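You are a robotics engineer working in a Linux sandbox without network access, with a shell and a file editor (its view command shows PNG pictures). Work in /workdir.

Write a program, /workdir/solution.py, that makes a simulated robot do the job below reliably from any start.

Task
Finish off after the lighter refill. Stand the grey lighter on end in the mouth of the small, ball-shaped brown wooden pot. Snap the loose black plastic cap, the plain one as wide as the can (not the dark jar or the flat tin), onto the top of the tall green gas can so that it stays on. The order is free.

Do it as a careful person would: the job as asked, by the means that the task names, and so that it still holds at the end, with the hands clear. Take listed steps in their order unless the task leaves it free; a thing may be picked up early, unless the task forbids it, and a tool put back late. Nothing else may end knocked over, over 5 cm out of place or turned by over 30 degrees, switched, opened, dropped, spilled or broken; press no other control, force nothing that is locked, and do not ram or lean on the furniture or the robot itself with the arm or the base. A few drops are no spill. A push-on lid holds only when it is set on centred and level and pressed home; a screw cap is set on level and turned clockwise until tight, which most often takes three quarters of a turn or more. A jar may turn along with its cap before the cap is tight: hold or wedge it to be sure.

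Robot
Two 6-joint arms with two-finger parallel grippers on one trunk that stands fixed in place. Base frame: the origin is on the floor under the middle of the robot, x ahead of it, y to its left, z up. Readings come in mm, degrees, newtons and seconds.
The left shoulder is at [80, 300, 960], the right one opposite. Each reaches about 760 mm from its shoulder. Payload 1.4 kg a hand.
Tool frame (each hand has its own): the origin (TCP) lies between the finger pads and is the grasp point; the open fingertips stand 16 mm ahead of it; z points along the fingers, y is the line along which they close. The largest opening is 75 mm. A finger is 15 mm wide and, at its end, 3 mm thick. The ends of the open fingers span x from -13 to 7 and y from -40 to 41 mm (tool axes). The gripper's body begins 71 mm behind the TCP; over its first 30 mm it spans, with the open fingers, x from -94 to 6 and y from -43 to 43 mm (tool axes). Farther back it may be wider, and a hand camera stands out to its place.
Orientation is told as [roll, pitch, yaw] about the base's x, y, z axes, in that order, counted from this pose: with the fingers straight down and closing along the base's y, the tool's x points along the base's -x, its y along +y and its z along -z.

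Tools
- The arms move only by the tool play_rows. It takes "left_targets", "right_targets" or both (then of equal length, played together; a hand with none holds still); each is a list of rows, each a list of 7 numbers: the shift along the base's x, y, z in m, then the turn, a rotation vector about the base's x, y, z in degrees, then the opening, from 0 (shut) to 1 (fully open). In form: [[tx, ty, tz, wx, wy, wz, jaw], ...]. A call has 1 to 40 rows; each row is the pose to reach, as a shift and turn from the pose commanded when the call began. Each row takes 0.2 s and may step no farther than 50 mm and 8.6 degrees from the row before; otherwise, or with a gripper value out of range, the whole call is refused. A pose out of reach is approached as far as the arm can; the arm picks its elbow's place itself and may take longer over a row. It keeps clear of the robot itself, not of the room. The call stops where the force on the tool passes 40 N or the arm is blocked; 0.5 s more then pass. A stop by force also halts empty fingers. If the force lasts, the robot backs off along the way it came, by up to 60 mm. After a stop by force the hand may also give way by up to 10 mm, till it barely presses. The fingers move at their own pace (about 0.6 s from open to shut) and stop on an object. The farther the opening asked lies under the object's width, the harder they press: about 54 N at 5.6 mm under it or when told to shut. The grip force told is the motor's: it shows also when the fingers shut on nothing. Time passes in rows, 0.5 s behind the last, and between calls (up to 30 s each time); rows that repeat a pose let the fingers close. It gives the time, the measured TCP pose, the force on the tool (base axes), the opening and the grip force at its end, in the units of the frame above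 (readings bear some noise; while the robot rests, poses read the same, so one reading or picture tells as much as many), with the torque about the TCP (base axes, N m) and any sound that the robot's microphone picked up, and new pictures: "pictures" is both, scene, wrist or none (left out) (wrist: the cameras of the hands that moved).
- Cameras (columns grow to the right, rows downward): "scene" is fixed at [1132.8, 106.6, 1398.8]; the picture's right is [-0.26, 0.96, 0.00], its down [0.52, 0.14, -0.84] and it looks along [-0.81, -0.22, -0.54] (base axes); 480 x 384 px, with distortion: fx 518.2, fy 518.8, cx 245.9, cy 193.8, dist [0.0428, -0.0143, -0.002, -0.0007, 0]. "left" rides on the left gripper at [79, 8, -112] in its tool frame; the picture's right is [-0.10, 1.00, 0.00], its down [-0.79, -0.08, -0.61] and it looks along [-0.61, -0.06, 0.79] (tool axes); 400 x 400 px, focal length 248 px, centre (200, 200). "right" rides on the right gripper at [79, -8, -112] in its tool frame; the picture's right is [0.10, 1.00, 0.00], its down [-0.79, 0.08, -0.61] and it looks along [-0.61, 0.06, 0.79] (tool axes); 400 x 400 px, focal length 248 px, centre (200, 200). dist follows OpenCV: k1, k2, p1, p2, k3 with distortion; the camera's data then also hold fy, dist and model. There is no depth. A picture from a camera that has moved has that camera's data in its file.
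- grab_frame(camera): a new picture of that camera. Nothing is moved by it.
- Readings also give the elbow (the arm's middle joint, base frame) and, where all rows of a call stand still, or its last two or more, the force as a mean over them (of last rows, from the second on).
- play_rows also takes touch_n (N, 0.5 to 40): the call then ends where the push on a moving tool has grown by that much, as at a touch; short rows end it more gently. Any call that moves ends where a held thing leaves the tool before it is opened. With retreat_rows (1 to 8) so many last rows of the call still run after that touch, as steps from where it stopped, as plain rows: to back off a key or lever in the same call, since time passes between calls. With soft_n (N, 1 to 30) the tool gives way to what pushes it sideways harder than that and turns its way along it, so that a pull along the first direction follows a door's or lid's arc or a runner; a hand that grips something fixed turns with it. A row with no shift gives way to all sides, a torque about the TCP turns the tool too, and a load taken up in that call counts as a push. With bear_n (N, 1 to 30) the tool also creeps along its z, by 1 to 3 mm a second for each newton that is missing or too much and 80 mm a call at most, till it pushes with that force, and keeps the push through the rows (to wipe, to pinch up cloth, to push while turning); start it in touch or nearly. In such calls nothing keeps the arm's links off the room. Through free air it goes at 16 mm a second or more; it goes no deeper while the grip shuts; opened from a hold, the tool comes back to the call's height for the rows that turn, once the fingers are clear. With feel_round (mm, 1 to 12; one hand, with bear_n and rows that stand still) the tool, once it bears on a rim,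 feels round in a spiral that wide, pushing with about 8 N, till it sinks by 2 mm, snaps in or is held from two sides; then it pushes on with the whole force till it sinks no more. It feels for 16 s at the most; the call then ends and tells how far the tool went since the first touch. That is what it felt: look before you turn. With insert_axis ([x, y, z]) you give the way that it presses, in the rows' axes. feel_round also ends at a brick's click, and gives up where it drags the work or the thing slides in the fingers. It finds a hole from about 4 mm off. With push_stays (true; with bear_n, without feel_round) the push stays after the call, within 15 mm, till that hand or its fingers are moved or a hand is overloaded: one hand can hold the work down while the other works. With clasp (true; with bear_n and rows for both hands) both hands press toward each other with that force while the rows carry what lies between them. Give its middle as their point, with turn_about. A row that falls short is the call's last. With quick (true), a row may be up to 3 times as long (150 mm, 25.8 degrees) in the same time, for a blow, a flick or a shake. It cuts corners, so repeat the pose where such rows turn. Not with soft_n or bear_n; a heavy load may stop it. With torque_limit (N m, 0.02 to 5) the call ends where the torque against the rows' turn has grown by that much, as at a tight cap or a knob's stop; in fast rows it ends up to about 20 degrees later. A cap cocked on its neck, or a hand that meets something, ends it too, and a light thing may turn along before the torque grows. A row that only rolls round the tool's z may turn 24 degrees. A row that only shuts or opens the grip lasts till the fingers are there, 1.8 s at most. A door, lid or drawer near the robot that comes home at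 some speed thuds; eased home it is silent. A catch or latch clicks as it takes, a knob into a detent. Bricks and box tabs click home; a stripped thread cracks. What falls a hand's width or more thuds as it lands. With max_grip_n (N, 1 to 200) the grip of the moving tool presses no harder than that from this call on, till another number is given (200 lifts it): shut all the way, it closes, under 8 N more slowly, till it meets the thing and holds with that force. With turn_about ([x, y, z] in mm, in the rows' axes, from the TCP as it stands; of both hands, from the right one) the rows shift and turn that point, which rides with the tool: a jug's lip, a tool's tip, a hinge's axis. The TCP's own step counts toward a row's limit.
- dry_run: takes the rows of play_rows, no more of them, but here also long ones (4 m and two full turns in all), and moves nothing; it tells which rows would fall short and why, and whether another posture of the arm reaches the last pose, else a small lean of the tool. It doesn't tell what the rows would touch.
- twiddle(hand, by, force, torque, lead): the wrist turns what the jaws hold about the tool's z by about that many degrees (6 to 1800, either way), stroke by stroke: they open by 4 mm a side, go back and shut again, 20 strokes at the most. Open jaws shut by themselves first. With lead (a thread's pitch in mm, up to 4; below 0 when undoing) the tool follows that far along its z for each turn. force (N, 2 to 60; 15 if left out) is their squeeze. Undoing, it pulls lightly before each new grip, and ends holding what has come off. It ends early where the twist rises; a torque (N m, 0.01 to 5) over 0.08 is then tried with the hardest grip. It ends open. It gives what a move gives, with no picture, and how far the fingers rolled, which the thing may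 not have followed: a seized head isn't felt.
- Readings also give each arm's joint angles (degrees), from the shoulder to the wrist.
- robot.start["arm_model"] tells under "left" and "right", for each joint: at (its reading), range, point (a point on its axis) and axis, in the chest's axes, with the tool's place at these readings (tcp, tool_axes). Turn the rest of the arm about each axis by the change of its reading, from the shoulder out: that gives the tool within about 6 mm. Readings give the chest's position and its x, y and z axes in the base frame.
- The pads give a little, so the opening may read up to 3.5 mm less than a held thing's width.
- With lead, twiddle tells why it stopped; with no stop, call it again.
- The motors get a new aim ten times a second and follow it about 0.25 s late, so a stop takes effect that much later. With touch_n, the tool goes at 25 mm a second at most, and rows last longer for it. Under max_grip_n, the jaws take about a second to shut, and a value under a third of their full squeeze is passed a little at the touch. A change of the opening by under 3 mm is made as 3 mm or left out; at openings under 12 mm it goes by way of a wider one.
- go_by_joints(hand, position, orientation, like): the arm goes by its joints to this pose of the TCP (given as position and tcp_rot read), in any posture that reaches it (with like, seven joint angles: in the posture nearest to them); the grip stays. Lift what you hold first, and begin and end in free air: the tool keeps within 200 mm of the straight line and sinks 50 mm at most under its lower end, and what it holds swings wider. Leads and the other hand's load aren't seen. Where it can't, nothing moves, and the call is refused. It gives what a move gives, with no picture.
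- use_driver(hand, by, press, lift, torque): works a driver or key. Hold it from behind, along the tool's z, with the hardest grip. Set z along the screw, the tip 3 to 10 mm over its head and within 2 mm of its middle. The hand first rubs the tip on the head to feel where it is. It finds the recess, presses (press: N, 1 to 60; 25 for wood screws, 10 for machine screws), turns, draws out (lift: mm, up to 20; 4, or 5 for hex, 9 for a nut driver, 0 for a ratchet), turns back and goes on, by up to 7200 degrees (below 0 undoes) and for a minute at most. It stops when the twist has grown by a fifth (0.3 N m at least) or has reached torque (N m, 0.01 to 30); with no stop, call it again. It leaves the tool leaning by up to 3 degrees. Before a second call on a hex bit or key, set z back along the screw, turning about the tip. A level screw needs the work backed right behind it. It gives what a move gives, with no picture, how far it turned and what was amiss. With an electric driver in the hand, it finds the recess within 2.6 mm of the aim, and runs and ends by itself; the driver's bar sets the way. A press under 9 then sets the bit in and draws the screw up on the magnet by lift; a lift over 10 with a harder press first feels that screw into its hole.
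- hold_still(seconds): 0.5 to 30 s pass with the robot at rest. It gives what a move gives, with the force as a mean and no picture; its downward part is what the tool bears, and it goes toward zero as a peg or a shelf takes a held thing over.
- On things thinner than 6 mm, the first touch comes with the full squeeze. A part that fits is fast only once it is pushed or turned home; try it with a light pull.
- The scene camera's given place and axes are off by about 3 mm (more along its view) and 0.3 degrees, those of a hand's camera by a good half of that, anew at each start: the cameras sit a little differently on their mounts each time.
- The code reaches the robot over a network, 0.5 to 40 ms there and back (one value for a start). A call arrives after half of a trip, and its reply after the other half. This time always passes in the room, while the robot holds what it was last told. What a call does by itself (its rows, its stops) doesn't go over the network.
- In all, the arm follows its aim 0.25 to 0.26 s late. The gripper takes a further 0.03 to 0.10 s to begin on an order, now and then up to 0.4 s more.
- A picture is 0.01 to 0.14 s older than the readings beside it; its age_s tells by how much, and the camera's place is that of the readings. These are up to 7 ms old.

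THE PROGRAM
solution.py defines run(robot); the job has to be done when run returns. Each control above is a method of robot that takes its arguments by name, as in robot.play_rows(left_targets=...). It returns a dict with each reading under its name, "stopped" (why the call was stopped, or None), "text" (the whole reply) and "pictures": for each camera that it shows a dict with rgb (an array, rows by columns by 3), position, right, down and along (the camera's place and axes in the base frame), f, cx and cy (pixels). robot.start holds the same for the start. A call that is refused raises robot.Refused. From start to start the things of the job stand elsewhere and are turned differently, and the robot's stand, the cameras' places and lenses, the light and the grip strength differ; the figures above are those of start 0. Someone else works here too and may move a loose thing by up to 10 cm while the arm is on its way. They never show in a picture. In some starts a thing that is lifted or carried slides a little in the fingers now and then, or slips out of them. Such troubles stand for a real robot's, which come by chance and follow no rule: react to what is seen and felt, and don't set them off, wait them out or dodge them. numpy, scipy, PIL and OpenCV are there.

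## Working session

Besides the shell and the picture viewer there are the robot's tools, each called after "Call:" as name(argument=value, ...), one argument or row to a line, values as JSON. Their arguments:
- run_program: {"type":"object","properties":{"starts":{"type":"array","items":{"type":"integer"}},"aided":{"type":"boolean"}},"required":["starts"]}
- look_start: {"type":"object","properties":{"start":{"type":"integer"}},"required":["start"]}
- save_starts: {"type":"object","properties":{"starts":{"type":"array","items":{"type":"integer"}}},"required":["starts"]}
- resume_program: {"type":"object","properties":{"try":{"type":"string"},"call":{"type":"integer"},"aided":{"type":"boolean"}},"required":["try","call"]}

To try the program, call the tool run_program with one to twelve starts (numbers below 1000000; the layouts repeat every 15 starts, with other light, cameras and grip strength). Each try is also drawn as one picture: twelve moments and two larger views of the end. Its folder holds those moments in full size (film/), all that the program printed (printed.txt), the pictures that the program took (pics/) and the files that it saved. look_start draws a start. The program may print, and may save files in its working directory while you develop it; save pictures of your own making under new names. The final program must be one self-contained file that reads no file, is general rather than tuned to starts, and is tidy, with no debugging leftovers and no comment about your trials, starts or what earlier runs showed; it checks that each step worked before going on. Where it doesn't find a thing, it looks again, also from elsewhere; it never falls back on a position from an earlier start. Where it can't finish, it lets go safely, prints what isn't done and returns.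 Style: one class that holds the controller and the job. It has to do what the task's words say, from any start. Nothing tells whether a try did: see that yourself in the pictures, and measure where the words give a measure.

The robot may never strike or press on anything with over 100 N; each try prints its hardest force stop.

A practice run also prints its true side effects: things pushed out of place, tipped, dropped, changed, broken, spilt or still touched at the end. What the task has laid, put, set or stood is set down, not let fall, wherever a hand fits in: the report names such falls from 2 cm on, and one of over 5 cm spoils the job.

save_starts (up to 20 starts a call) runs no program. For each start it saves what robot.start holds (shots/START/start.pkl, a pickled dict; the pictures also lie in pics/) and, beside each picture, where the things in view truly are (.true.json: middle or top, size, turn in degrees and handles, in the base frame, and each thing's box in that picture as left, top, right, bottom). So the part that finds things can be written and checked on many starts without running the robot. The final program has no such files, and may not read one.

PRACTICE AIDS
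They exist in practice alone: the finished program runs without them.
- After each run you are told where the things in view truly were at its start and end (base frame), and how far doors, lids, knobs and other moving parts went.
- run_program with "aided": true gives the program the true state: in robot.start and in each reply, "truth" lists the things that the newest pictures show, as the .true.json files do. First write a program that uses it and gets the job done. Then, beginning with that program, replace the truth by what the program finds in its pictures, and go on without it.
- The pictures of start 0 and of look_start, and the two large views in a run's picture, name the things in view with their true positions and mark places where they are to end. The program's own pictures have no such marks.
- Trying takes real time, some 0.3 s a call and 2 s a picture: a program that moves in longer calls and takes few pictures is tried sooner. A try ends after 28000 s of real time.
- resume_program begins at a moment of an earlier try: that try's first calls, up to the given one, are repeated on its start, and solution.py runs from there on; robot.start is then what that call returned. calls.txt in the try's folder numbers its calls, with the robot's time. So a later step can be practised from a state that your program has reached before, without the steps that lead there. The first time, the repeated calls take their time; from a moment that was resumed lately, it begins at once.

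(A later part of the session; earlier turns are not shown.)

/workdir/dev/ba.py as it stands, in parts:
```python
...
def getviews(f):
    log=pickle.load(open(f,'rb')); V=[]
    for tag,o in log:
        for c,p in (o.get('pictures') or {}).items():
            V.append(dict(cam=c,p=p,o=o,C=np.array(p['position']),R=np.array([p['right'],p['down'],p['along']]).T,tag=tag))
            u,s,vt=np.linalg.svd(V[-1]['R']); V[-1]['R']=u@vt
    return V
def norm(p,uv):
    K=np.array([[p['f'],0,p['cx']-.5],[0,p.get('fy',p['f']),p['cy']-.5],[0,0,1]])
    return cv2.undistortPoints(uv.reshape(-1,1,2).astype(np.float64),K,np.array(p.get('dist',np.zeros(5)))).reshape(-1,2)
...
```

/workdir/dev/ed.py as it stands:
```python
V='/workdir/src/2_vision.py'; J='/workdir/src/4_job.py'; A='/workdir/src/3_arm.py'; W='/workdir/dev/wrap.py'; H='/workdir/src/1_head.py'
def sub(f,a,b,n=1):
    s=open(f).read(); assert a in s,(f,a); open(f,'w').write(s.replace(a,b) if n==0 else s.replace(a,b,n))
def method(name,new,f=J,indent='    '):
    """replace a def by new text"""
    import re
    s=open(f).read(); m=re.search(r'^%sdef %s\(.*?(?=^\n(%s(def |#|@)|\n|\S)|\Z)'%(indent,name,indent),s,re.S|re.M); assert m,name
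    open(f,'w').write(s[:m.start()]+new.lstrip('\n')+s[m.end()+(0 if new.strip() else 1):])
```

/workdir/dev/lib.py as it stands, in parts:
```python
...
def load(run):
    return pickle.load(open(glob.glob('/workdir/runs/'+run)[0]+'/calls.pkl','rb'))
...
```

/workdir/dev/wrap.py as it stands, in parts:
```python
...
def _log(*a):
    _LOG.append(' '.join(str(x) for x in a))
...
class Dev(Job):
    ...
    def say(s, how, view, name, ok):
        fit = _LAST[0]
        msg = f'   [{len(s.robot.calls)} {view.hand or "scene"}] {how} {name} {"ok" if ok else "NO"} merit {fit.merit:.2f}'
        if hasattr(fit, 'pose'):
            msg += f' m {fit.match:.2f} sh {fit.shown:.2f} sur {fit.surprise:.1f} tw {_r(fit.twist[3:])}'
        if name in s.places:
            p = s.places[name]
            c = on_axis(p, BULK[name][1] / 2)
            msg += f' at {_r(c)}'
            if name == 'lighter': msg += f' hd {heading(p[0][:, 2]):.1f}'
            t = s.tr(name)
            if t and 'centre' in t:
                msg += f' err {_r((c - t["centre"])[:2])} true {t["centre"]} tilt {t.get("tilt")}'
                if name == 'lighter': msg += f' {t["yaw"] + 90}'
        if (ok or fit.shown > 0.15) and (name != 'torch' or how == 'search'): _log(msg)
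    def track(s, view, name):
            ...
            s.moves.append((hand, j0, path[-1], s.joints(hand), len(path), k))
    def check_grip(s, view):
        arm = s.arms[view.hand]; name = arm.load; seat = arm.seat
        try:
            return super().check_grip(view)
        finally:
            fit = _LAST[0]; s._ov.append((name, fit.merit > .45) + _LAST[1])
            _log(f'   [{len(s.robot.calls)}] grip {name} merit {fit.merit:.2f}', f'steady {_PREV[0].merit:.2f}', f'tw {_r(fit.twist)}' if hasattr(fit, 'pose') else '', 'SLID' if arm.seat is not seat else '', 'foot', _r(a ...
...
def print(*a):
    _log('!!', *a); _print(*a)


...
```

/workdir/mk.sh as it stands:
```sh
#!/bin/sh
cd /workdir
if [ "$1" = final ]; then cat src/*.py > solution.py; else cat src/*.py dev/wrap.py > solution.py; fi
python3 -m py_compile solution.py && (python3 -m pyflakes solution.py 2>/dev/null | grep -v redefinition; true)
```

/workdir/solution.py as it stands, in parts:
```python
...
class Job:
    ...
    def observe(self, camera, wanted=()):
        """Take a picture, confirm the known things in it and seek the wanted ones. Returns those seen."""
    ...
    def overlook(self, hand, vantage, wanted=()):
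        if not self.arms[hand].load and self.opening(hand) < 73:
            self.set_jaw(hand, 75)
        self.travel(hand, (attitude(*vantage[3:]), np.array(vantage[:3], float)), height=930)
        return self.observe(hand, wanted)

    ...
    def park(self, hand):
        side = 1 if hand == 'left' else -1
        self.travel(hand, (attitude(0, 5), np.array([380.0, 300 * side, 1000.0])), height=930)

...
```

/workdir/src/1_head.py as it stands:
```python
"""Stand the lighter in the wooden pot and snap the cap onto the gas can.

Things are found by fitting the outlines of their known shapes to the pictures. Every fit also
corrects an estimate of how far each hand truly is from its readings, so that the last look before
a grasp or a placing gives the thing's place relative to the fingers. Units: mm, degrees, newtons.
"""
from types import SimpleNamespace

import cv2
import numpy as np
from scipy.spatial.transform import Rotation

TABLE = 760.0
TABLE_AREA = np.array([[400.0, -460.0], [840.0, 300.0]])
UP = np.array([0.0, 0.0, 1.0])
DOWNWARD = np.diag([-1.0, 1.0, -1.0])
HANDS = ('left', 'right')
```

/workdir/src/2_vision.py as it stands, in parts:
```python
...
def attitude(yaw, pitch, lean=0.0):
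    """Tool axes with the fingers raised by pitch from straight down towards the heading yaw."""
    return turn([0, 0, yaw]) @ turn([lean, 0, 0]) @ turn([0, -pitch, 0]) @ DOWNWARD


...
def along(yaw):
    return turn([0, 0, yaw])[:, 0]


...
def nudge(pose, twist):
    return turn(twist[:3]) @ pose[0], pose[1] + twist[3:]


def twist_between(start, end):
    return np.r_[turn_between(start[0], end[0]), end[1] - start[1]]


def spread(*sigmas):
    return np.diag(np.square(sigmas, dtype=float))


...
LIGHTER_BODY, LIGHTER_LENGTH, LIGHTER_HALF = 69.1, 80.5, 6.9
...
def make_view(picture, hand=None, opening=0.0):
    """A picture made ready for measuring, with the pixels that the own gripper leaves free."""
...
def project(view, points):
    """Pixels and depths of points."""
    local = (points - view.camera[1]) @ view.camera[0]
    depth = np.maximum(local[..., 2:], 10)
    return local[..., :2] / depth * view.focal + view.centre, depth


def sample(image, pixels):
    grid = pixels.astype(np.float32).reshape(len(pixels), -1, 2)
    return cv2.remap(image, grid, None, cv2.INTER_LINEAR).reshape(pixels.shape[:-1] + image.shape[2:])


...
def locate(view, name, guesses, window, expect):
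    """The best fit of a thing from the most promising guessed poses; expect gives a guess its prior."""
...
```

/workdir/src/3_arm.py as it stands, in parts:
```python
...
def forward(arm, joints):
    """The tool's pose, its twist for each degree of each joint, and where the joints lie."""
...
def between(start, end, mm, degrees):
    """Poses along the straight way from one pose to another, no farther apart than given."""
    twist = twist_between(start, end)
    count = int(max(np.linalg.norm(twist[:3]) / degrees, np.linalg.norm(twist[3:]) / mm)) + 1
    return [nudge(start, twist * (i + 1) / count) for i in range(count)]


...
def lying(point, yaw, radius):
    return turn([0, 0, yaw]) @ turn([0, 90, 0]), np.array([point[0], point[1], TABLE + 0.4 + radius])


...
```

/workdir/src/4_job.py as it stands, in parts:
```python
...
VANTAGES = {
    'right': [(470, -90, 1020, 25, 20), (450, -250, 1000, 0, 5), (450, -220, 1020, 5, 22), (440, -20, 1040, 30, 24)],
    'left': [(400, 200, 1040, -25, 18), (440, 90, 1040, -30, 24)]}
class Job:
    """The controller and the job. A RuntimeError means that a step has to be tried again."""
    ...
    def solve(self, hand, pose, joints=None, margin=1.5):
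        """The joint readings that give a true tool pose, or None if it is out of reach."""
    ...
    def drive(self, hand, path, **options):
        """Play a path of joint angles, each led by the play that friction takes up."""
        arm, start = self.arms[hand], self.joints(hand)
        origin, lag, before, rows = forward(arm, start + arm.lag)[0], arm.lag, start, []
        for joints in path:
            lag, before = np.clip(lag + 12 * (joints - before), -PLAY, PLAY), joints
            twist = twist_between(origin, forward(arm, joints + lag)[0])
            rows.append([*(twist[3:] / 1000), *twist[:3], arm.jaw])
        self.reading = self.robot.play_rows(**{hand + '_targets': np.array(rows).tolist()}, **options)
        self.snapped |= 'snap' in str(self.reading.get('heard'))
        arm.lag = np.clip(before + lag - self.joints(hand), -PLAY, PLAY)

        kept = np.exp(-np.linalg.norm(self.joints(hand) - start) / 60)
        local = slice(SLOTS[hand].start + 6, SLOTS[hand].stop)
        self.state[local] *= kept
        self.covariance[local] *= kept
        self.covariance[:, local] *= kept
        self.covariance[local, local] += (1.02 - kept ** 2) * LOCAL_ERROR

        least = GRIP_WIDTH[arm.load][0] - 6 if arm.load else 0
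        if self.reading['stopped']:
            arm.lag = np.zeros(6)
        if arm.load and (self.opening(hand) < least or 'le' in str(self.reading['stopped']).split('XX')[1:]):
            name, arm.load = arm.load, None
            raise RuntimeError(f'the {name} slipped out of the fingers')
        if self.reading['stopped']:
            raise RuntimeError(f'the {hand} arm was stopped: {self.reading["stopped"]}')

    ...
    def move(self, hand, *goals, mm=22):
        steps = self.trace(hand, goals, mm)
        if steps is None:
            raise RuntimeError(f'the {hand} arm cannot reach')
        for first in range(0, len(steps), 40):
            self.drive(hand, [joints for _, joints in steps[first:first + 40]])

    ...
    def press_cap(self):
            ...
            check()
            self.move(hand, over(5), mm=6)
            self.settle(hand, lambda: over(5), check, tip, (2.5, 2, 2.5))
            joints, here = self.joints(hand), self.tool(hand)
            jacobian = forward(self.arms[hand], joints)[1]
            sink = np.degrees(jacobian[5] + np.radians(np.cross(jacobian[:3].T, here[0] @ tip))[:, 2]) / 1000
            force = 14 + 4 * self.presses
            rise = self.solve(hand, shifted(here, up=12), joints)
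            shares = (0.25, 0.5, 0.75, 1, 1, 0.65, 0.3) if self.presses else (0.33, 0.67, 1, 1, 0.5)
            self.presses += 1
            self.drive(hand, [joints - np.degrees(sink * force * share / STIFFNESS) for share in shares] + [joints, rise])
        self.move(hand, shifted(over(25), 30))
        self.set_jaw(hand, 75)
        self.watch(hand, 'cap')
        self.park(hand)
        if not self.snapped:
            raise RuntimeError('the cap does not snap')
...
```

View /workdir/v/a.png

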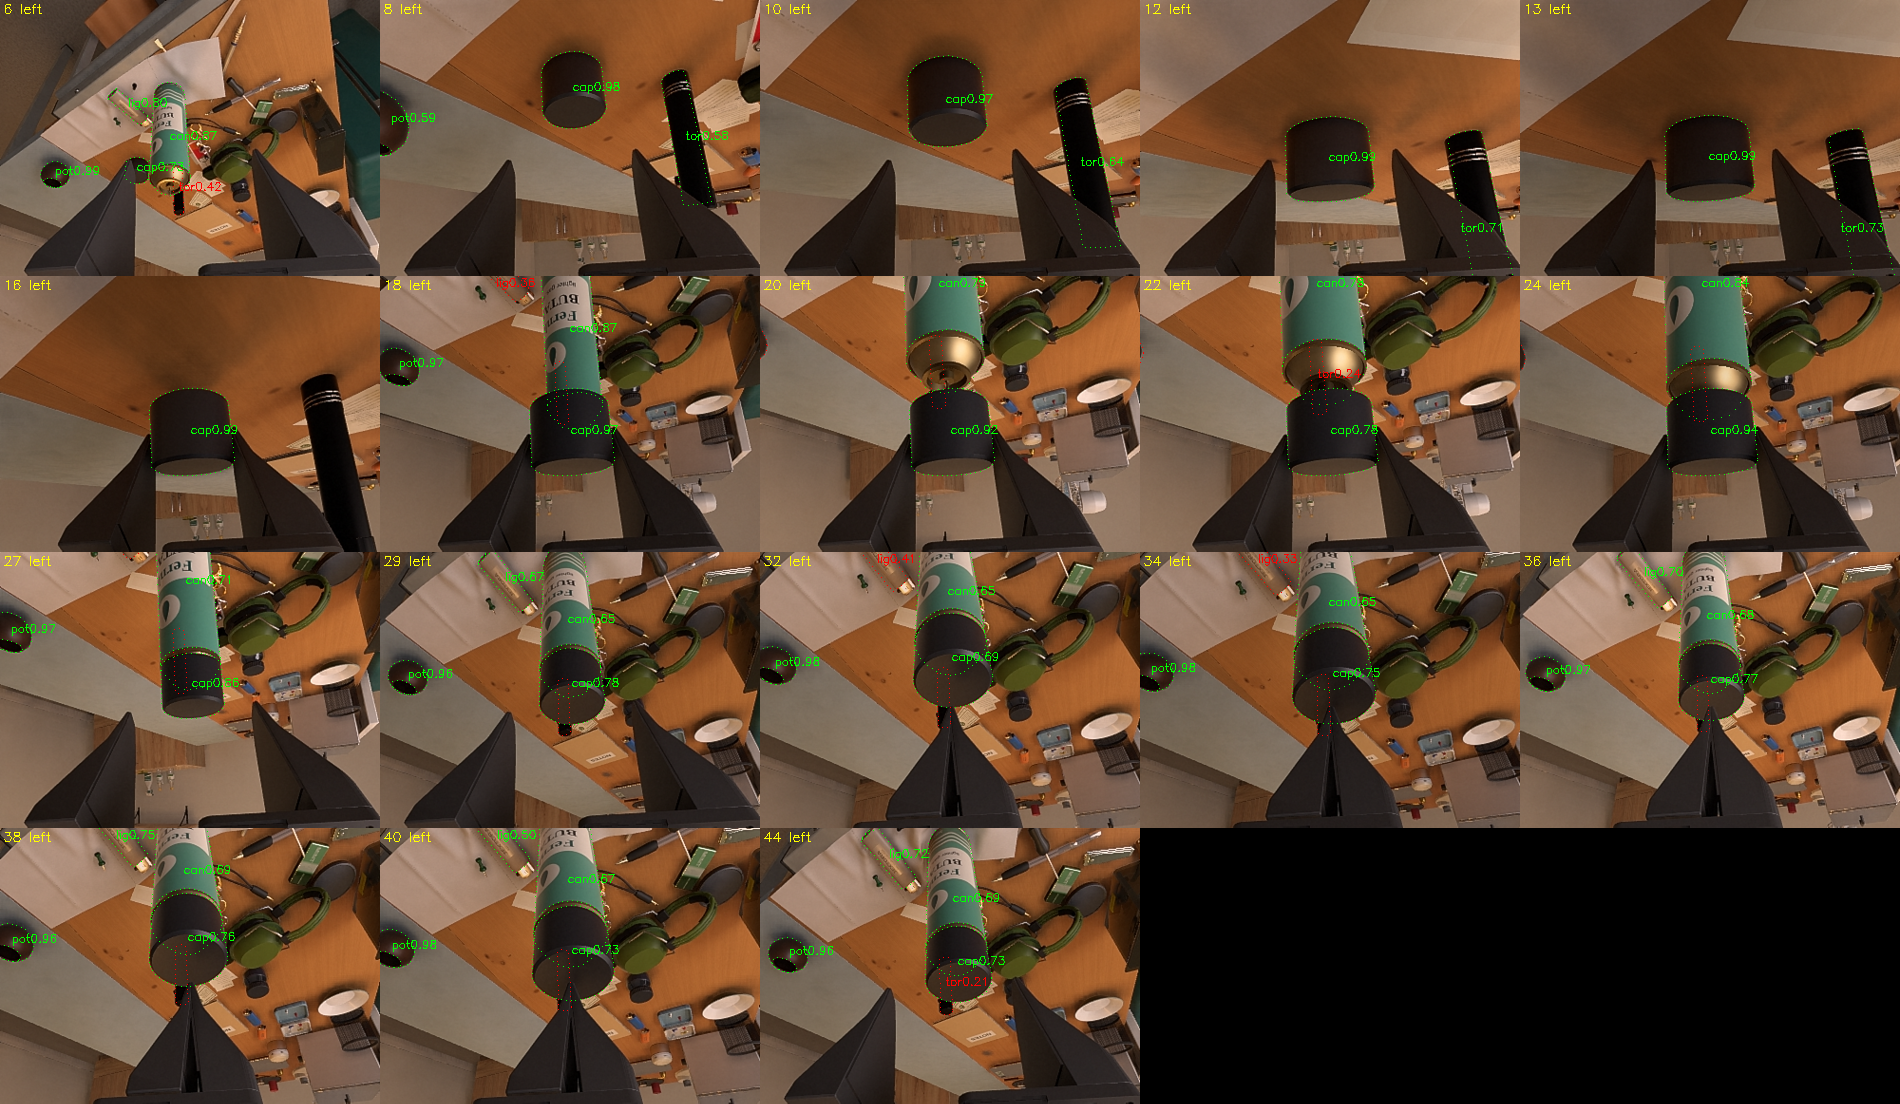

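```bash
cd /workdir/dev; cat > fv.py <<'EOF'
from lib import *
class R:
    start=pickle.load(open('/workdir/shots/4/start.pkl','rb'))
j=Job(R)
print(j.arms['right'].limits)
for h in HANDS:
    for v in VANTAGES[h]+[(380,300*(1 if h=='left' else -1),1000,0,5)]:
        print(h,v,j.solve(h,(attitude(*v[3:]),np.array(v[:3],float))))
for z in (940,970,1000,1030):
  for x in (400,430,460,490):
    print(z,x,[p for p in range(-10,40,2) if j.solve('right',(attitude(0,p),np.array([x,-250.,z])),margin=8) is not None][:1],end='; ')
  print()
EOF
python3 fv.py
```

```text
[[-148.  -88.    2.  -88.    2. -118.]
 [ 173.  118.  175.   88.  178.  118.]]
left (400, 200, 1040, -25, 18) [16.17 12.83 75.99 73.28 87.31 -8.41]
left (440, 90, 1040, -30, 24) [28.86 26.53 58.41 70.98 89.58 -1.06]
left (380, 300, 1000, 0, 5) [ 0.02 15.9  81.11 77.89 90.    0.02]
right (470, -90, 1020, 25, 20) [27.22 39.08 42.33 78.6  90.76  2.09]
right (450, -250, 1000, 0, 5) None
right (450, -220, 1020, 5, 22) [12.   17.98 74.76 65.41 92.62  6.49]
right (440, -20, 1040, 30, 24) [36.81 40.34 35.97 79.84 92.77  6.22]
right (380, -300, 1000, 0, 5) [ 0.03 15.86 81.23 77.91 90.    0.03]
940 400 [-6]; 940 430 [-2]; 940 460 [2]; 940 490 [6]; 
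970 400 [0]; 970 430 [2]; 970 460 [6]; 970 490 [10]; 
1000 400 [6]; 1000 430 [8]; 1000 460 [10]; 1000 490 [14]; 
1030 400 [12]; 1030 430 [14]; 1030 460 [16]; 1030 490 [18]; 
```

```bash
cd /workdir/dev; python3 - <<'EOF'
from ed import *
sub(J,"(450, -250, 1000, 0, 5)","(430, -250, 1000, 0, 12)")
sub(J,"""        origin, lag, before, rows = forward(arm, start + arm.lag)[0], arm.lag, start, []
""","""        origin, lag, before = forward(arm, start + arm.lag)[0], arm.lag, start
        poses = [origin]
""")
sub(J,"""            twist = twist_between(origin, forward(arm, joints + lag)[0])
            rows.append([*(twist[3:] / 1000), *twist[:3], arm.jaw])
""","""            poses += between(poses[-1], forward(arm, joints + lag)[0], 48, 8.4)
        twists = np.array([twist_between(origin, pose) for pose in poses[1:]])
        rows = np.c_[twists[:, 3:] / 1000, twists[:, :3], np.full(len(twists), arm.jaw)]
""")
sub(J,"np.array(rows).tolist()","rows.tolist()")
sub(J,"range(0, len(steps), 40)","range(0, len(steps), 36)")
sub(J,"steps[first:first + 40]","steps[first:first + 36]")
sub(J,"(0.33, 0.67, 1, 1, 0.5)","(0.33, 0.67, 1, 1, 0.67, 0.33)")
sub(W,"        if (ok or fit.shown > 0.15) and (name != 'torch' or how == 'search'): _log(msg)","        if how == 'search' or name == s.focus or s.focus is None and (ok or fit.shown > 0.15) and name != 'torch': _log(msg)")
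sub(W,"    def check_grip(s, view):","""    focus = None
    def watch(s, hand, name, *a, **k):
        s.focus = name
        try:
            return super().watch(hand, name, *a, **k)
        finally:
            s.focus = None
    def check_grip(s, view):""")
EOF
cd ..; ./mk.sh
```

```text
(no output)
```

Call:
run_program(
  starts=[4],
  aided=true,
)

```text
start 4: the program ran to its end; ended at 106 s after 67 calls; force stops 0; side effects: lighter is still touched; picture: runs/015_start4/film.png
truly, at the start (base frame, mm): pocket lighter middle [478.0, 45.0, 768.0], turned -85.0 degrees; small wooden pot middle [501.0, -195.0, 784.0], turned -97.0 degrees; butane can middle [499.0, 113.0, 857.0], turned -75.0 degrees; square file middle [433.0, 267.0, 763.0], turned -65.0 degrees; mechanical pencil middle [499.0, 219.0, 764.0], turned -48.0 degrees; steel micro spatula middle [465.0, 155.0, 762.0], turned 6.0 degrees; stubby screwdriver middle [562.0, 221.0, 770.0], turned 14.0 degrees; ballpoint pen middle [566.0, 215.0, 765.0], turned -94.0 degrees; clipper lever middle [604.0, 291.0, 767.0], turned to -0.0 degrees (shut 0.0, open 360.0); nail clipper middle [605.0, 293.0, 765.0], turned -109.0 degrees; brass spacer middle [618.0, 331.0, 764.0], turned 16.0 degrees; thick filling nozzle middle [450.0, 78.0, 767.0], turned 0.0 degrees; chewing gum pack middle [617.0, 234.0, 764.0], turned -39.0 degrees; splitter lead middle [580.0, 142.0, 764.0]; splitter lead middle [588.0, 138.0, 764.0]; splitter socket middle [552.0, 97.0, 765.0], turned 82.0 degrees
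truly, at the end (base frame, mm): pocket lighter middle [387.0, -302.0, 980.0], turned -86.0 degrees; small wooden pot middle [501.0, -195.0, 784.0], turned -97.0 degrees; butane can middle [499.0, 112.0, 857.0], turned -79.0 degrees; can cap middle [500.0, 112.0, 959.0], turned 7.0 degrees; mechanical pencil middle [499.0, 219.0, 764.0], turned -48.0 degrees; stubby screwdriver middle [562.0, 221.0, 770.0], turned 14.0 degrees; ballpoint pen middle [566.0, 215.0, 765.0], turned -94.0 degrees; clipper lever middle [604.0, 291.0, 767.0], turned to -0.0 degrees (shut 0.0, open 360.0); nail clipper middle [605.0, 293.0, 765.0], turned -109.0 degrees; smoked box lid middle [682.0, 311.0, 863.0], turned to -0.0 degrees (shut 0.0, open 110.0); brass spacer middle [618.0, 331.0, 764.0], turned 16.0 degrees; chewing gum pack middle [617.0, 234.0, 764.0], turned -39.0 degrees; splitter lead middle [580.0, 142.0, 764.0]; splitter lead middle [588.0, 138.0, 764.0]; splitter socket middle [552.0, 97.0, 765.0], turned 82.0 degrees; smoked plastic box middle [682.0, 314.0, 810.0], turned -5.0 degrees
truly, parts that move: clipper lever turns from 0 (shut) to 360 (open) degrees: -0 at the start, -0 to -0 on the way, -0 at the end; valve stem slides from 0 (shut) to 2 (open) mm: -0 at the start, -0 to -0 on the way, -0 at the end; torch button slides from 0 (shut) to 2 (open) mm: -0 at the start, -0 to -0 on the way, -0 at the end; smoked box lid turns from 0 (shut) to 110 (open) degrees: -0 at the start, -0 to -0 on the way, -0 at the end
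setback: the pot is out of reach
setback: the pot is out of reach
t 105.7 calls 67 pics 30 cpu 29
```

```bash
cd /workdir; sed -n '/press_cap/,$p' runs/015_start4/log.txt | cut -c1-200; python3 dev/sh.py 015_start4 4 1.2 40-70
```

```text
== press_cap []
#30 t=47.1 play_rows left n=4  [469.7, 123.1, 1018.4] [-1.4, -22.3, -21.1] w 75.1 F [-8.8, 4.3, -5.3]   | miss [-0.9, -1.0, -2.4]
   [31 left] track cap ok merit 0.78 m 0.78 sh 1.00 sur 0.7 tw [0.3, -0.4, -1.3] at [497.7, 115.4, 959.5] err [-1.3, 3.4] true [499.0, 112.0, 960.0] tilt 0
#32 t=49.2 play_rows left n=3 {'max_grip_n': 200} [471.0, 123.5, 1018.9] [-1.4, -22.3, -21.0] w 0.0 F [0.1, 0.2, 1.5]   | miss [1.1, 0.4, 0.6]
#33 t=50.5 play_rows left n=3  [496.0, 109.8, 1012.1] [-1.7, -22.6, -20.8] w 0.0 F [-11.7, 5.6, -6.0]   | miss [-0.8, -1.8, -1.1]
   [34 left] track can ok merit 0.67 m 0.67 sh 0.78 sur 0.6 tw [-0.7, -0.7, 1.5] at [498.0, 115.1, 862.4] err [-1.0, 2.1] true [499.0, 113.0, 857.0] tilt 0
#35 t=52.0 play_rows left n=3  [497.4, 111.0, 1000.6] [-2.0, -22.9, -20.6] w 0.0 F [6.1, -3.3, 2.6]   | miss [0.3, -0.2, 0.5]
== settle ['left']
   [36 left] track can ok merit 0.65 m 0.65 sh 0.80 sur 1.6 tw [0.2, 2.7, 2.9] at [498.0, 115.2, 862.4] err [-1.0, 2.2] true [499.0, 113.0, 857.0] tilt 0
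#37 t=53.1 play_rows left n=1  [498.0, 112.5, 1000.4] [-1.6, -23.2, -20.5] w 0.0 F [6.2, -3.7, 2.3]   | miss [0.1, -0.0, -0.2]
   [38 left] track can ok merit 0.66 m 0.66 sh 0.80 sur 0.8 tw [-0.5, 0.9, 2.1] at [497.9, 115.2, 862.4] err [-1.1, 2.2] true [499.0, 113.0, 857.0] tilt 0
#39 t=55.6 play_rows left n=8  [498.1, 113.1, 1013.2] [-1.7, -23.4, -20.2] w 0.0 F [-12.2, 4.6, -7.6]  snap | miss [0.2, 0.7, 0.1]
#40 t=56.6 play_rows left n=2  [471.6, 126.5, 1021.0] [-1.8, -23.1, -20.1] w 0.0 F [7.9, -4.1, 3.9]   | miss [1.1, 1.3, 0.6]
#41 t=58.5 play_rows left n=3 {'max_grip_n': 200} [471.2, 126.3, 1020.7] [-1.7, -23.0, -20.1] w 74.8 F [-2.1, 0.6, -1.8]   | miss [-0.2, -0.4, -0.3]
   [42 left] track cap ok merit 0.75 m 0.75 sh 1.00 sur 1.1 tw [0.8, 0.4, -1.9] at [497.7, 115.4, 959.5] err [-2.3, 3.4] true [500.0, 112.0, 959.0] tilt 0
== park ['left']
#43 t=61.2 play_rows left n=9  [383.9, 298.1, 1000.5] [-1.2, -5.1, 2.0] w 74.8 F [3.2, -0.8, 1.6]   | miss [0.1, 0.4, 1.9]
== fetch_lighter []
== find ['lighter']
== overlook ['right']
#44 t=64.0 play_rows right n=11  [471.9, -90.6, 1021.4] [-1.6, -20.1, 25.8] w 75.1 F [-9.4, -5.7, -5.9]   | miss [0.9, -0.5, -1.4]
   [45 right] track can ok merit 0.76 m 0.76 sh 1.00 sur 0.8 tw [-0.4, -1.7, -0.8] at [498.1, 115.1, 862.4] err [-0.9, 3.1] true [499.0, 112.0, 857.0] tilt 0
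   [45 right] track cap ok merit 0.57 m 0.59 sh 0.74 sur 1.0 tw [1.2, 2.1, -3.0] at [497.8, 115.4, 959.5] err [-2.2, 3.4] true [500.0, 112.0, 959.0] tilt 0
   [45 right] search lighter NO merit 0.62 m 0.62 sh 1.00 sur 0.1 tw [0.4, -2.3, 0.2]
== overlook ['right']
#46 t=68.2 play_rows right n=8  [434.4, -250.8, 1000.2] [-1.8, -12.1, 0.8] w 75.1 F [4.2, 1.1, 2.8]   | miss [0.7, -1.0, -0.9]
   [47 right] track pot ok merit 0.90 m 0.90 sh 1.00 sur 1.4 tw [1.7, -3.9, -5.4] at [499.6, -191.6, 785.0] err [-1.4, 3.4] true [501.0, -195.0, 784.0] tilt 0
   [47 right] search lighter NO merit 0.54 m 0.58 sh 1.00 sur 0.7 tw [-17.6, -15.8, -0.8]
== overlook ['right']
#48 t=73.3 play_rows right n=3  [451.5, -220.8, 1021.2] [-2.2, -22.1, 6.0] w 75.1 F [8.4, 1.7, 4.4]   | miss [-0.8, 1.5, 0.8]
   [49 right] track pot ok merit 0.88 m 0.88 sh 1.00 sur 1.2 tw [4.1, 1.8, -4.0] at [499.6, -191.7, 785.0] err [-1.4, 3.3] true [501.0, -195.0, 784.0] tilt 0
   [49 right] search lighter NO merit 0.62 m 0.70 sh 1.00 sur 0.9 tw [8.6, 5.5, 0.0]
== overlook ['right']
#50 t=79.7 play_rows right n=10  [442.3, -18.9, 1039.6] [-2.3, -24.4, 31.5] w 75.1 F [-8.5, -7.8, -6.6]   | miss [-0.4, 1.0, -0.3]
   [51 right] track can ok merit 0.79 m 0.79 sh 0.91 sur 1.0 tw [-1.5, -0.4, 2.9] at [498.0, 115.1, 862.4] err [-1.0, 3.1] true [499.0, 112.0, 857.0] tilt 0
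   [51 right] track cap ok merit 0.59 m 0.59 sh 0.56 sur 0.7 tw [1.4, 1.1, -1.9] at [497.8, 115.4, 959.5] err [-2.2, 3.4] true [500.0, 112.0, 959.0] tilt 0
   [51 right] search lighter ok merit 0.82 m 0.82 sh 1.00 sur 0.8 tw [4.9, 11.7, 3.4] at [470.3, 49.7, 767.3] hd -175.1 err [-8.7, 2.7] true [479.0, 47.0, 768.0] tilt 90 4.0
== plan_lay ['right']
== overlook ['right']
#52 t=85.4 play_rows right n=11  [431.1, -249.4, 1000.0] [-1.6, -11.7, 1.0] w 75.1 F [7.4, 1.6, 3.6]   | miss [-3.8, 1.0, -0.4]
   [53 right] track pot ok merit 0.91 m 0.91 sh 1.00 sur 1.5 tw [-1.0, -3.8, -6.5] at [499.5, -191.6, 785.0] err [-1.5, 3.4] true [501.0, -195.0, 784.0] tilt 0
   [53 right] track lighter NO merit 0.00 m 0.24 sh 0.19 sur 1.0 tw [0.8, -1.1, -2.6] at [470.3, 49.6, 767.3] hd -175.1 err [-8.7, 2.6] true [479.0, 47.0, 768.0] tilt 90 4.0
#54 t=87.6 play_rows right n=3 {'max_grip_n': 200} [430.7, -249.6, 999.5] [-1.7, -11.6, 1.0] w 38.1 F [-0.2, 0.0, -1.2]   | miss [0.1, 0.0, -0.6]
== take ['right', 'lighter']
#55 t=91.8 play_rows right n=18  [437.4, 45.3, 842.3] [5.6, -48.4, 0.8] w 38.1 F [0.9, 0.8, 3.0]   | miss [-1.8, 0.3, -1.3]
   [56 right] track lighter ok merit 0.82 m 0.82 sh 1.00 sur 2.1 tw [-1.7, 1.2, -1.2] at [469.5, 50.1, 767.3] hd -174.9 err [-9.5, 3.1] true [479.0, 47.0, 768.0] tilt 90 4.0
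#57 t=93.2 play_rows right n=3  [463.1, 48.6, 806.4] [6.8, -49.2, -1.0] w 38.1 F [-5.6, -5.0, 3.2]   | miss [1.4, -0.8, 0.9]
   [58 right] track lighter ok merit 0.81 m 0.81 sh 1.00 sur 0.9 tw [0.3, -1.6, 0.1] at [469.5, 50.0, 767.3] hd -175.0 err [-9.5, 3.0] true [479.0, 47.0, 768.0] tilt 90 4.0
#59 t=94.6 play_rows right n=2  [461.2, 46.5, 782.4] [6.5, -49.0, -0.9] w 38.1 F [-3.4, -1.6, 2.3]   | miss [-1.0, -2.0, -2.7]
   [60 right] track lighter ok merit 0.94 m 0.94 sh 0.91 sur 0.8 tw [-0.1, -0.5, 0.4] at [469.5, 50.1, 767.3] hd -175.1 err [-9.5, 3.1] true [479.0, 47.0, 768.0] tilt 90 4.0
== settle ['right']
   [61 right] track lighter ok merit 0.94 m 0.94 sh 0.91 sur 0.6 tw [-0.2, -0.0, 0.2] at [469.5, 50.1, 767.3] hd -175.1 err [-9.5, 3.1] true [479.0, 47.0, 768.0] tilt 90 4.0
#62 t=96.0 play_rows right n=1  [461.5, 47.7, 782.4] [7.1, -49.0, -1.1] w 38.1 F [0.0, 1.6, 1.3]   | miss [0.7, -0.7, -0.2]
   [63 right] track lighter ok merit 0.96 m 0.96 sh 0.91 sur 0.8 tw [-0.6, 0.4, -0.1] at [469.5, 50.2, 767.3] hd -175.2 err [-9.5, 2.2] true [479.0, 48.0, 768.0] tilt 90 4.0
#64 t=98.5 play_rows right n=3 {'max_grip_n': 20} [461.1, 47.3, 781.9] [7.0, -48.9, -1.0] w 23.8 F [-1.9, -1.9, 1.8]   | miss [-0.0, 0.1, 0.0]
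#65 t=99.8 play_rows right n=4  [460.8, 46.3, 809.5] [6.8, -48.6, -0.7] w 23.8 F [1.0, 0.2, -3.1]   | miss [-1.0, -1.3, -2.9]
   [66] grip lighter merit 0.94 steady 0.73 tw [-0.2, -0.6, -0.2, -0.4, 0.0, -1.4] SLID foot [-24.9, -0.2, 42.5] pitch -42.9 err [-9.5, 1.9, 1.8] true [478.0, 46.0, 794.0] tilt 89
== stand_lighter ['right']
== find ['pot']
!! setback: the pot is out of reach
== stand_lighter ['right']
== find ['pot']
!! setback: the pot is out of reach
== park ['right']
#67 t=105.7 play_rows right n=24  [381.2, -303.2, 1000.3] [-1.2, -5.3, -0.2] w 23.8 F [-4.6, 1.2, -3.2]   | miss [0.1, -0.4, 0.4]
```

View /workdir/v/a.png

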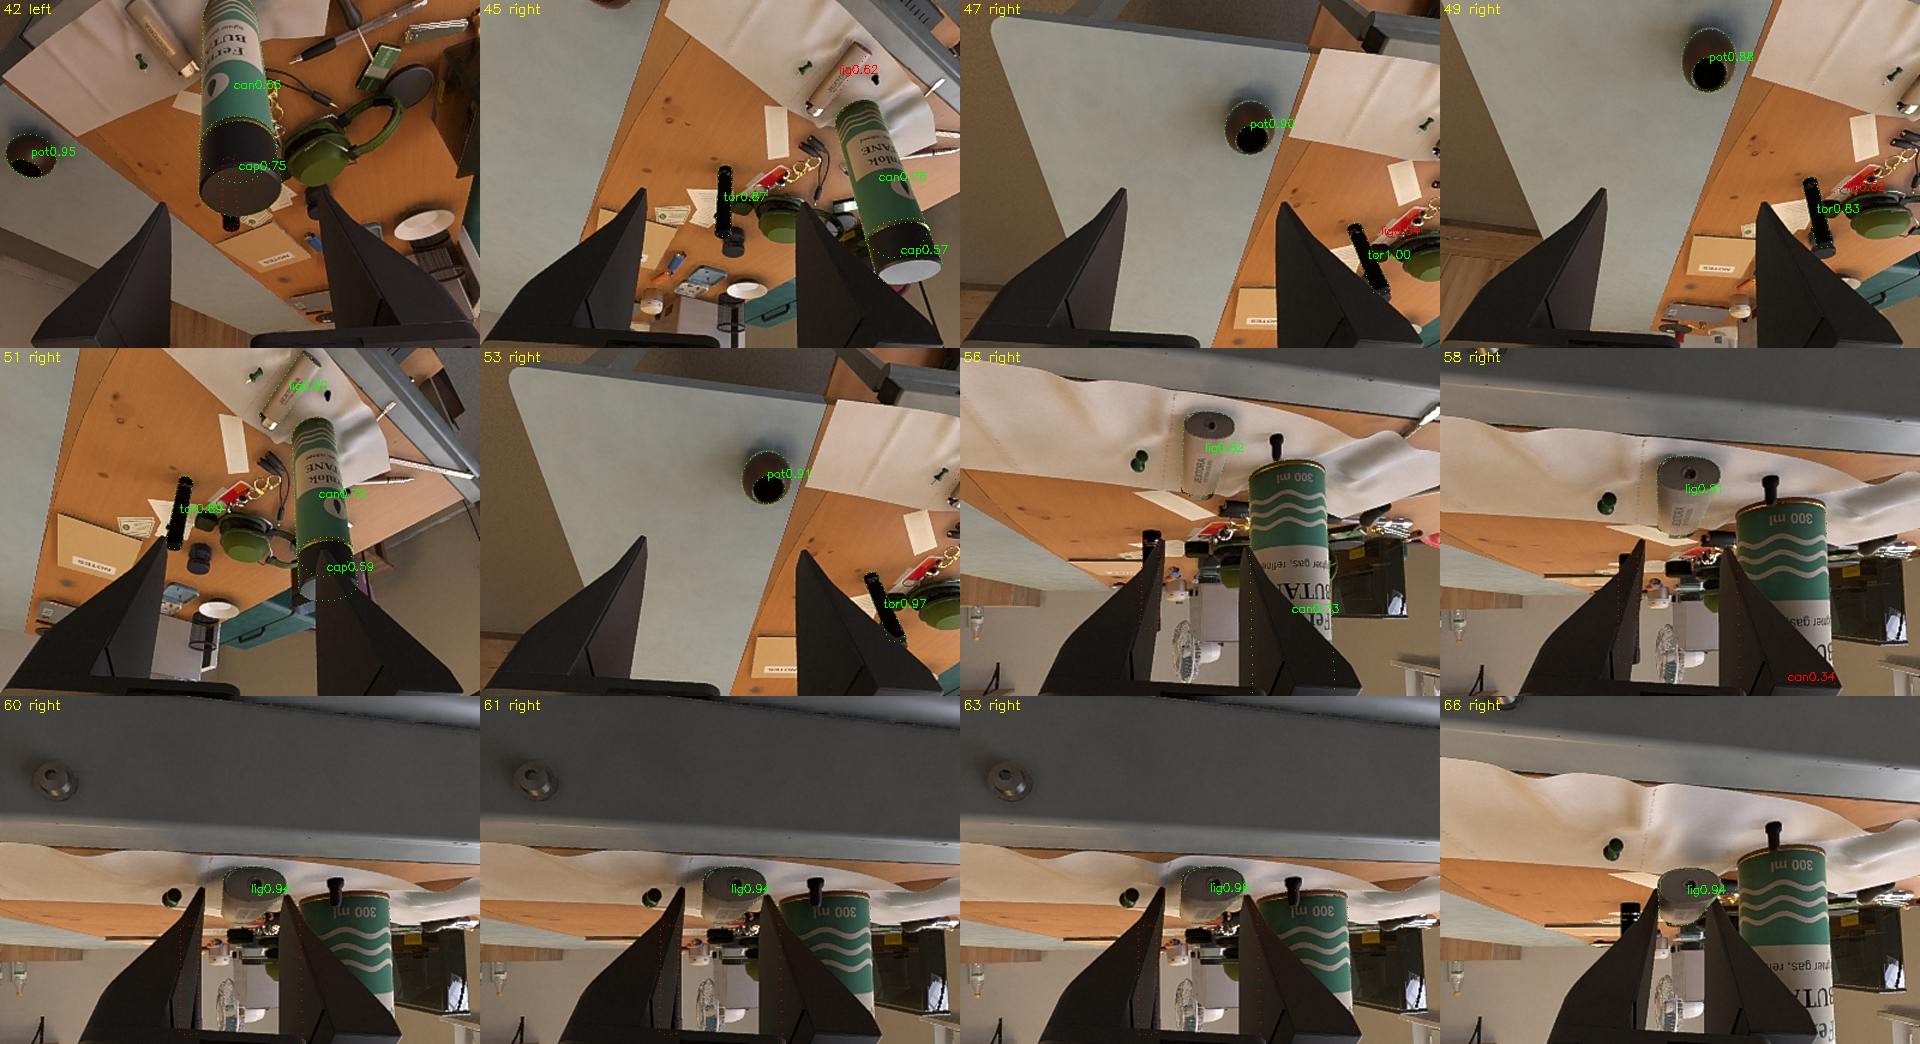

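```bash
cd /workdir/dev; cat ba.py | head -40; cat > lg.py <<'EOF'
from lib import *
import ba,os
# dataset of lighter views with the fitted pose
D=[]
for d in sorted(glob.glob('/workdir/runs/010_start*')):
    st=int(d.split('start')[1]); s0=pickle.load(open(f'/workdir/shots/{st}/start.pkl','rb'))
    import json
    for v in ba.getviews(d+'/log.pkl'):
        if v['cam']=='scene': continue
        if v['tag'] not in('over1','over2','L130','lover','S'): continue
        D.append((st,v['tag'],v['cam'],v['p'],{k:x for k,x in v.items() if k!='p'}))
print(len(D)); print(D[0][4].keys())
EOF
python3 lg.py
```

```text
# offline reference: SIFT bundle adjustment over the wrist and scene pictures of one run
from kin import *
import sys,cv2
from scipy.optimize import least_squares
from scipy.sparse import lil_matrix
np.set_printoptions(precision=1,suppress=True,linewidth=200)
def getviews(f):
    log=pickle.load(open(f,'rb')); V=[]
    for tag,o in log:
        for c,p in (o.get('pictures') or {}).items():
            V.append(dict(cam=c,p=p,o=o,C=np.array(p['position']),R=np.array([p['right'],p['down'],p['along']]).T,tag=tag))
            u,s,vt=np.linalg.svd(V[-1]['R']); V[-1]['R']=u@vt
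    return V
def norm(p,uv):
    K=np.array([[p['f'],0,p['cx']-.5],[0,p.get('fy',p['f']),p['cy']-.5],[0,0,1]])
    return cv2.undistortPoints(uv.reshape(-1,1,2).astype(np.float64),K,np.array(p.get('dist',np.zeros(5)))).reshape(-1,2)
def ortho(v,s=1.):
    xs=np.arange(400,900,s); ys=np.arange(-450,350,s); X,Y=np.meshgrid(xs,ys,indexing='ij')
    P=(np.stack([X,Y,X*0+760.5],-1)-v['C'])@v['R']; p=v['p']; z=np.maximum(P[...,2],1)
    a,b=P[...,0]/z,P[...,1]/z
    if 'dist' in p:
        k1,k2,p1,p2,_=p['dist']; r2=np.minimum(a*a+b*b,1); k=1+k1*r2+k2*r2*r2
        a,b=a*k+2*p1*a*b+p2*(r2+2*a*a),b*k+p1*(r2+2*b*b)+2*p2*a*b
    u=(a*p['f']+p['cx']-.5).astype(np.float32); w=(b*p.get('fy',p['f'])+p['cy']-.5).astype(np.float32)
    return cv2.remap(p['rgb'],u,w,cv2.INTER_CUBIC)
if __name__=='__main__':
    V=getviews(sys.argv[1])
    print([(i,v['cam']) for i,v in enumerate(V)])
    cv2.imwrite('../v/a.png',np.vstack([np.hstack([ortho(V[int(i)])[:,:,::-1] for i in sys.argv[2+k:4+k]]) for k in (0,2)]))
40
dict_keys(['cam', 'o', 'C', 'R', 'tag'])
```

```bash
cd /workdir/dev; cat > lg.py <<'EOF'
from lib import *
import ba,os,json
D=[]
for d in sorted(glob.glob('/workdir/runs/010_start*')):
    st=int(d.split('start')[1])
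    tr=[t for t in json.load(open(glob.glob(f'/workdir/shots/{st}/pics/*scene.true.json')[0]))  if t['name']=='pocket lighter'] if 0 else None
    Vs=ba.getviews(d+'/log.pkl')
    t=[t for v in Vs for t in v['o'].get('truth',[]) if t['name']=='pocket lighter'][0]
    for v in Vs:
        if v['cam']=='scene' or v['tag'] not in('over1','over2','L130','lover','S'): continue
        view=make_view(v['p'],v['cam'],75)
        yaw=t['yaw']+90; pose=lying(np.array(t['centre'])-40*along(yaw),yaw,LIGHTER_HALF)
        rng=np.random.default_rng(0)
        gs=[nudge(pose,rng.normal(size=6)*[0,0,4,10,10,5]) for i in range(30)]
        f=locate(view,'lighter',gs,30,lambda p:SimpleNamespace(pose=p,covariance=spread(2,2,5,10,10,10)))
        if f.merit>.3: D.append(dict(st=st,tag=v['tag'],cam=v['cam'],p=v['p'],pose=f.pose,match=f.match,merit=f.merit))
pickle.dump(D,open('lg.pkl','wb'))
ims=[]
for d in D:
    view=make_view(d['p'],d['cam'],75)
    zs,ys=np.meshgrid(np.arange(-20,100,.4),np.arange(-25,25,.4))
    P=np.stack([zs*0-5,ys,zs],2)@d['pose'][0].T+d['pose'][1]
    im=sample(view.rgb,project(view,P)[0])[:,:,::-1].copy()
    cv2.putText(im,f"{d['st']} {d['tag']} {d['match']:.2f} {d['merit']:.2f} d{np.linalg.norm(view.camera[1]-d['pose'][1]):.0f}",(2,11),0,.4,(0,0,255)); ims.append(im)
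while len(ims)%6: ims.append(ims[0]*0)
cv2.imwrite('../v/a.png',np.vstack([np.hstack(ims[i:i+6]) for i in range(0,len(ims),6)]))
EOF
python3 lg.py
```

```text
(no output)
```

View /workdir/v/a.png

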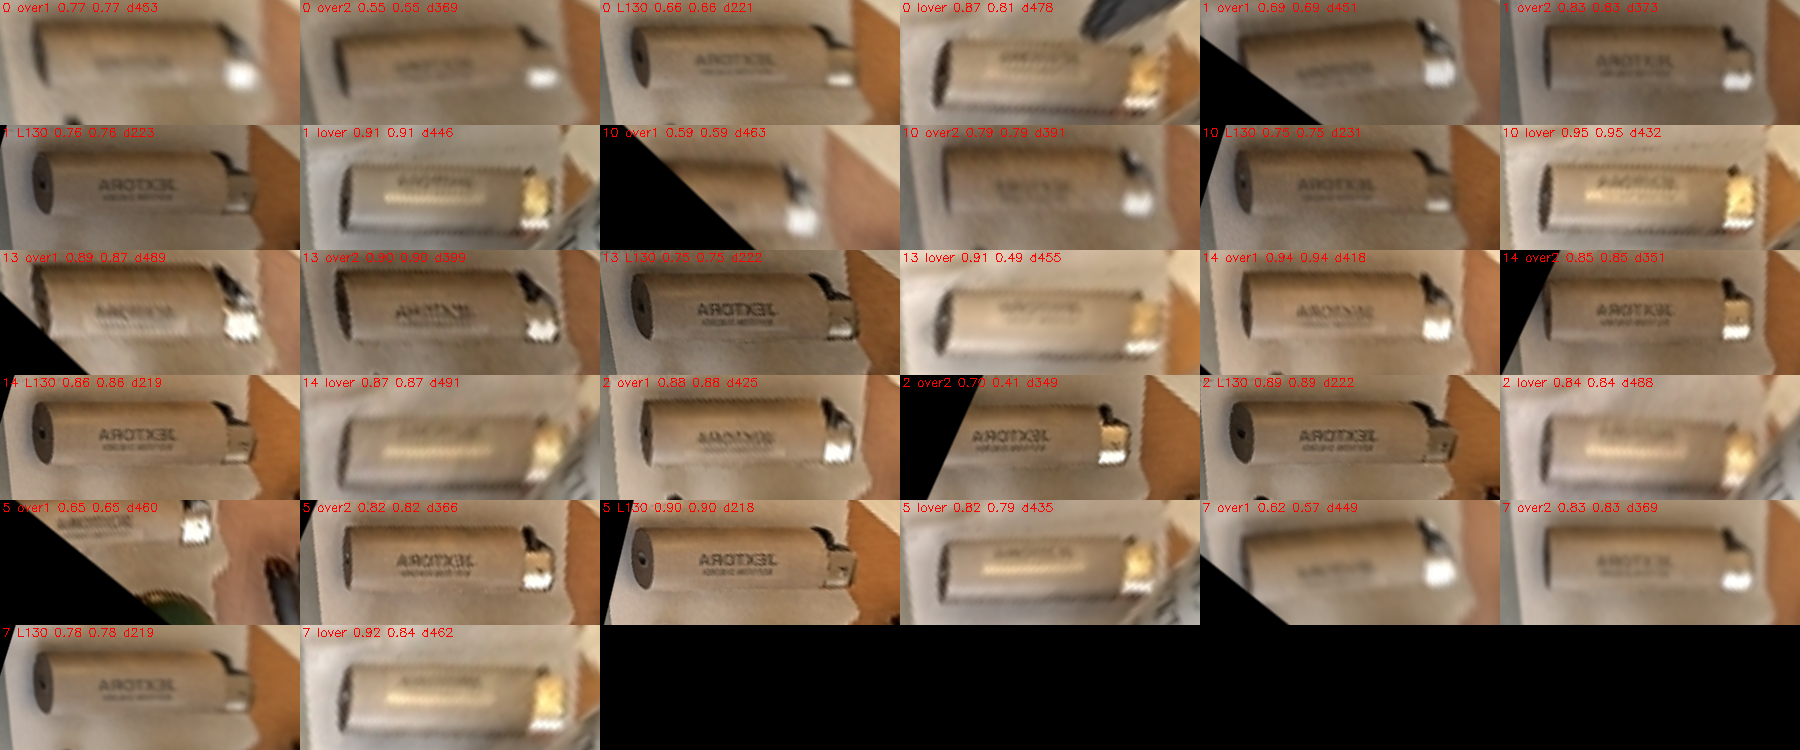

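```bash
cd /workdir; cat src/*.py dev/wrap.py > solution.py; cat >> solution.py <<'EOF'

def _run(s):
    s.observe('scene', ['can', 'pot', 'cap', 'torch'])
    for v in [(400,-60,1000,25,13),(440,-20,1030,30,20),(430,-200,1000,15,12),(430,-250,1000,0,12)]:
        s.overlook('right', v, ['can'])
    s.park('right')
    for v in [(390,170,1030,-25,16),(420,40,1030,-30,20)]:
        s.overlook('left', v, ['can'])
    s.observe('scene')
Dev.run=_run
EOF
```

```text
(no output)
```

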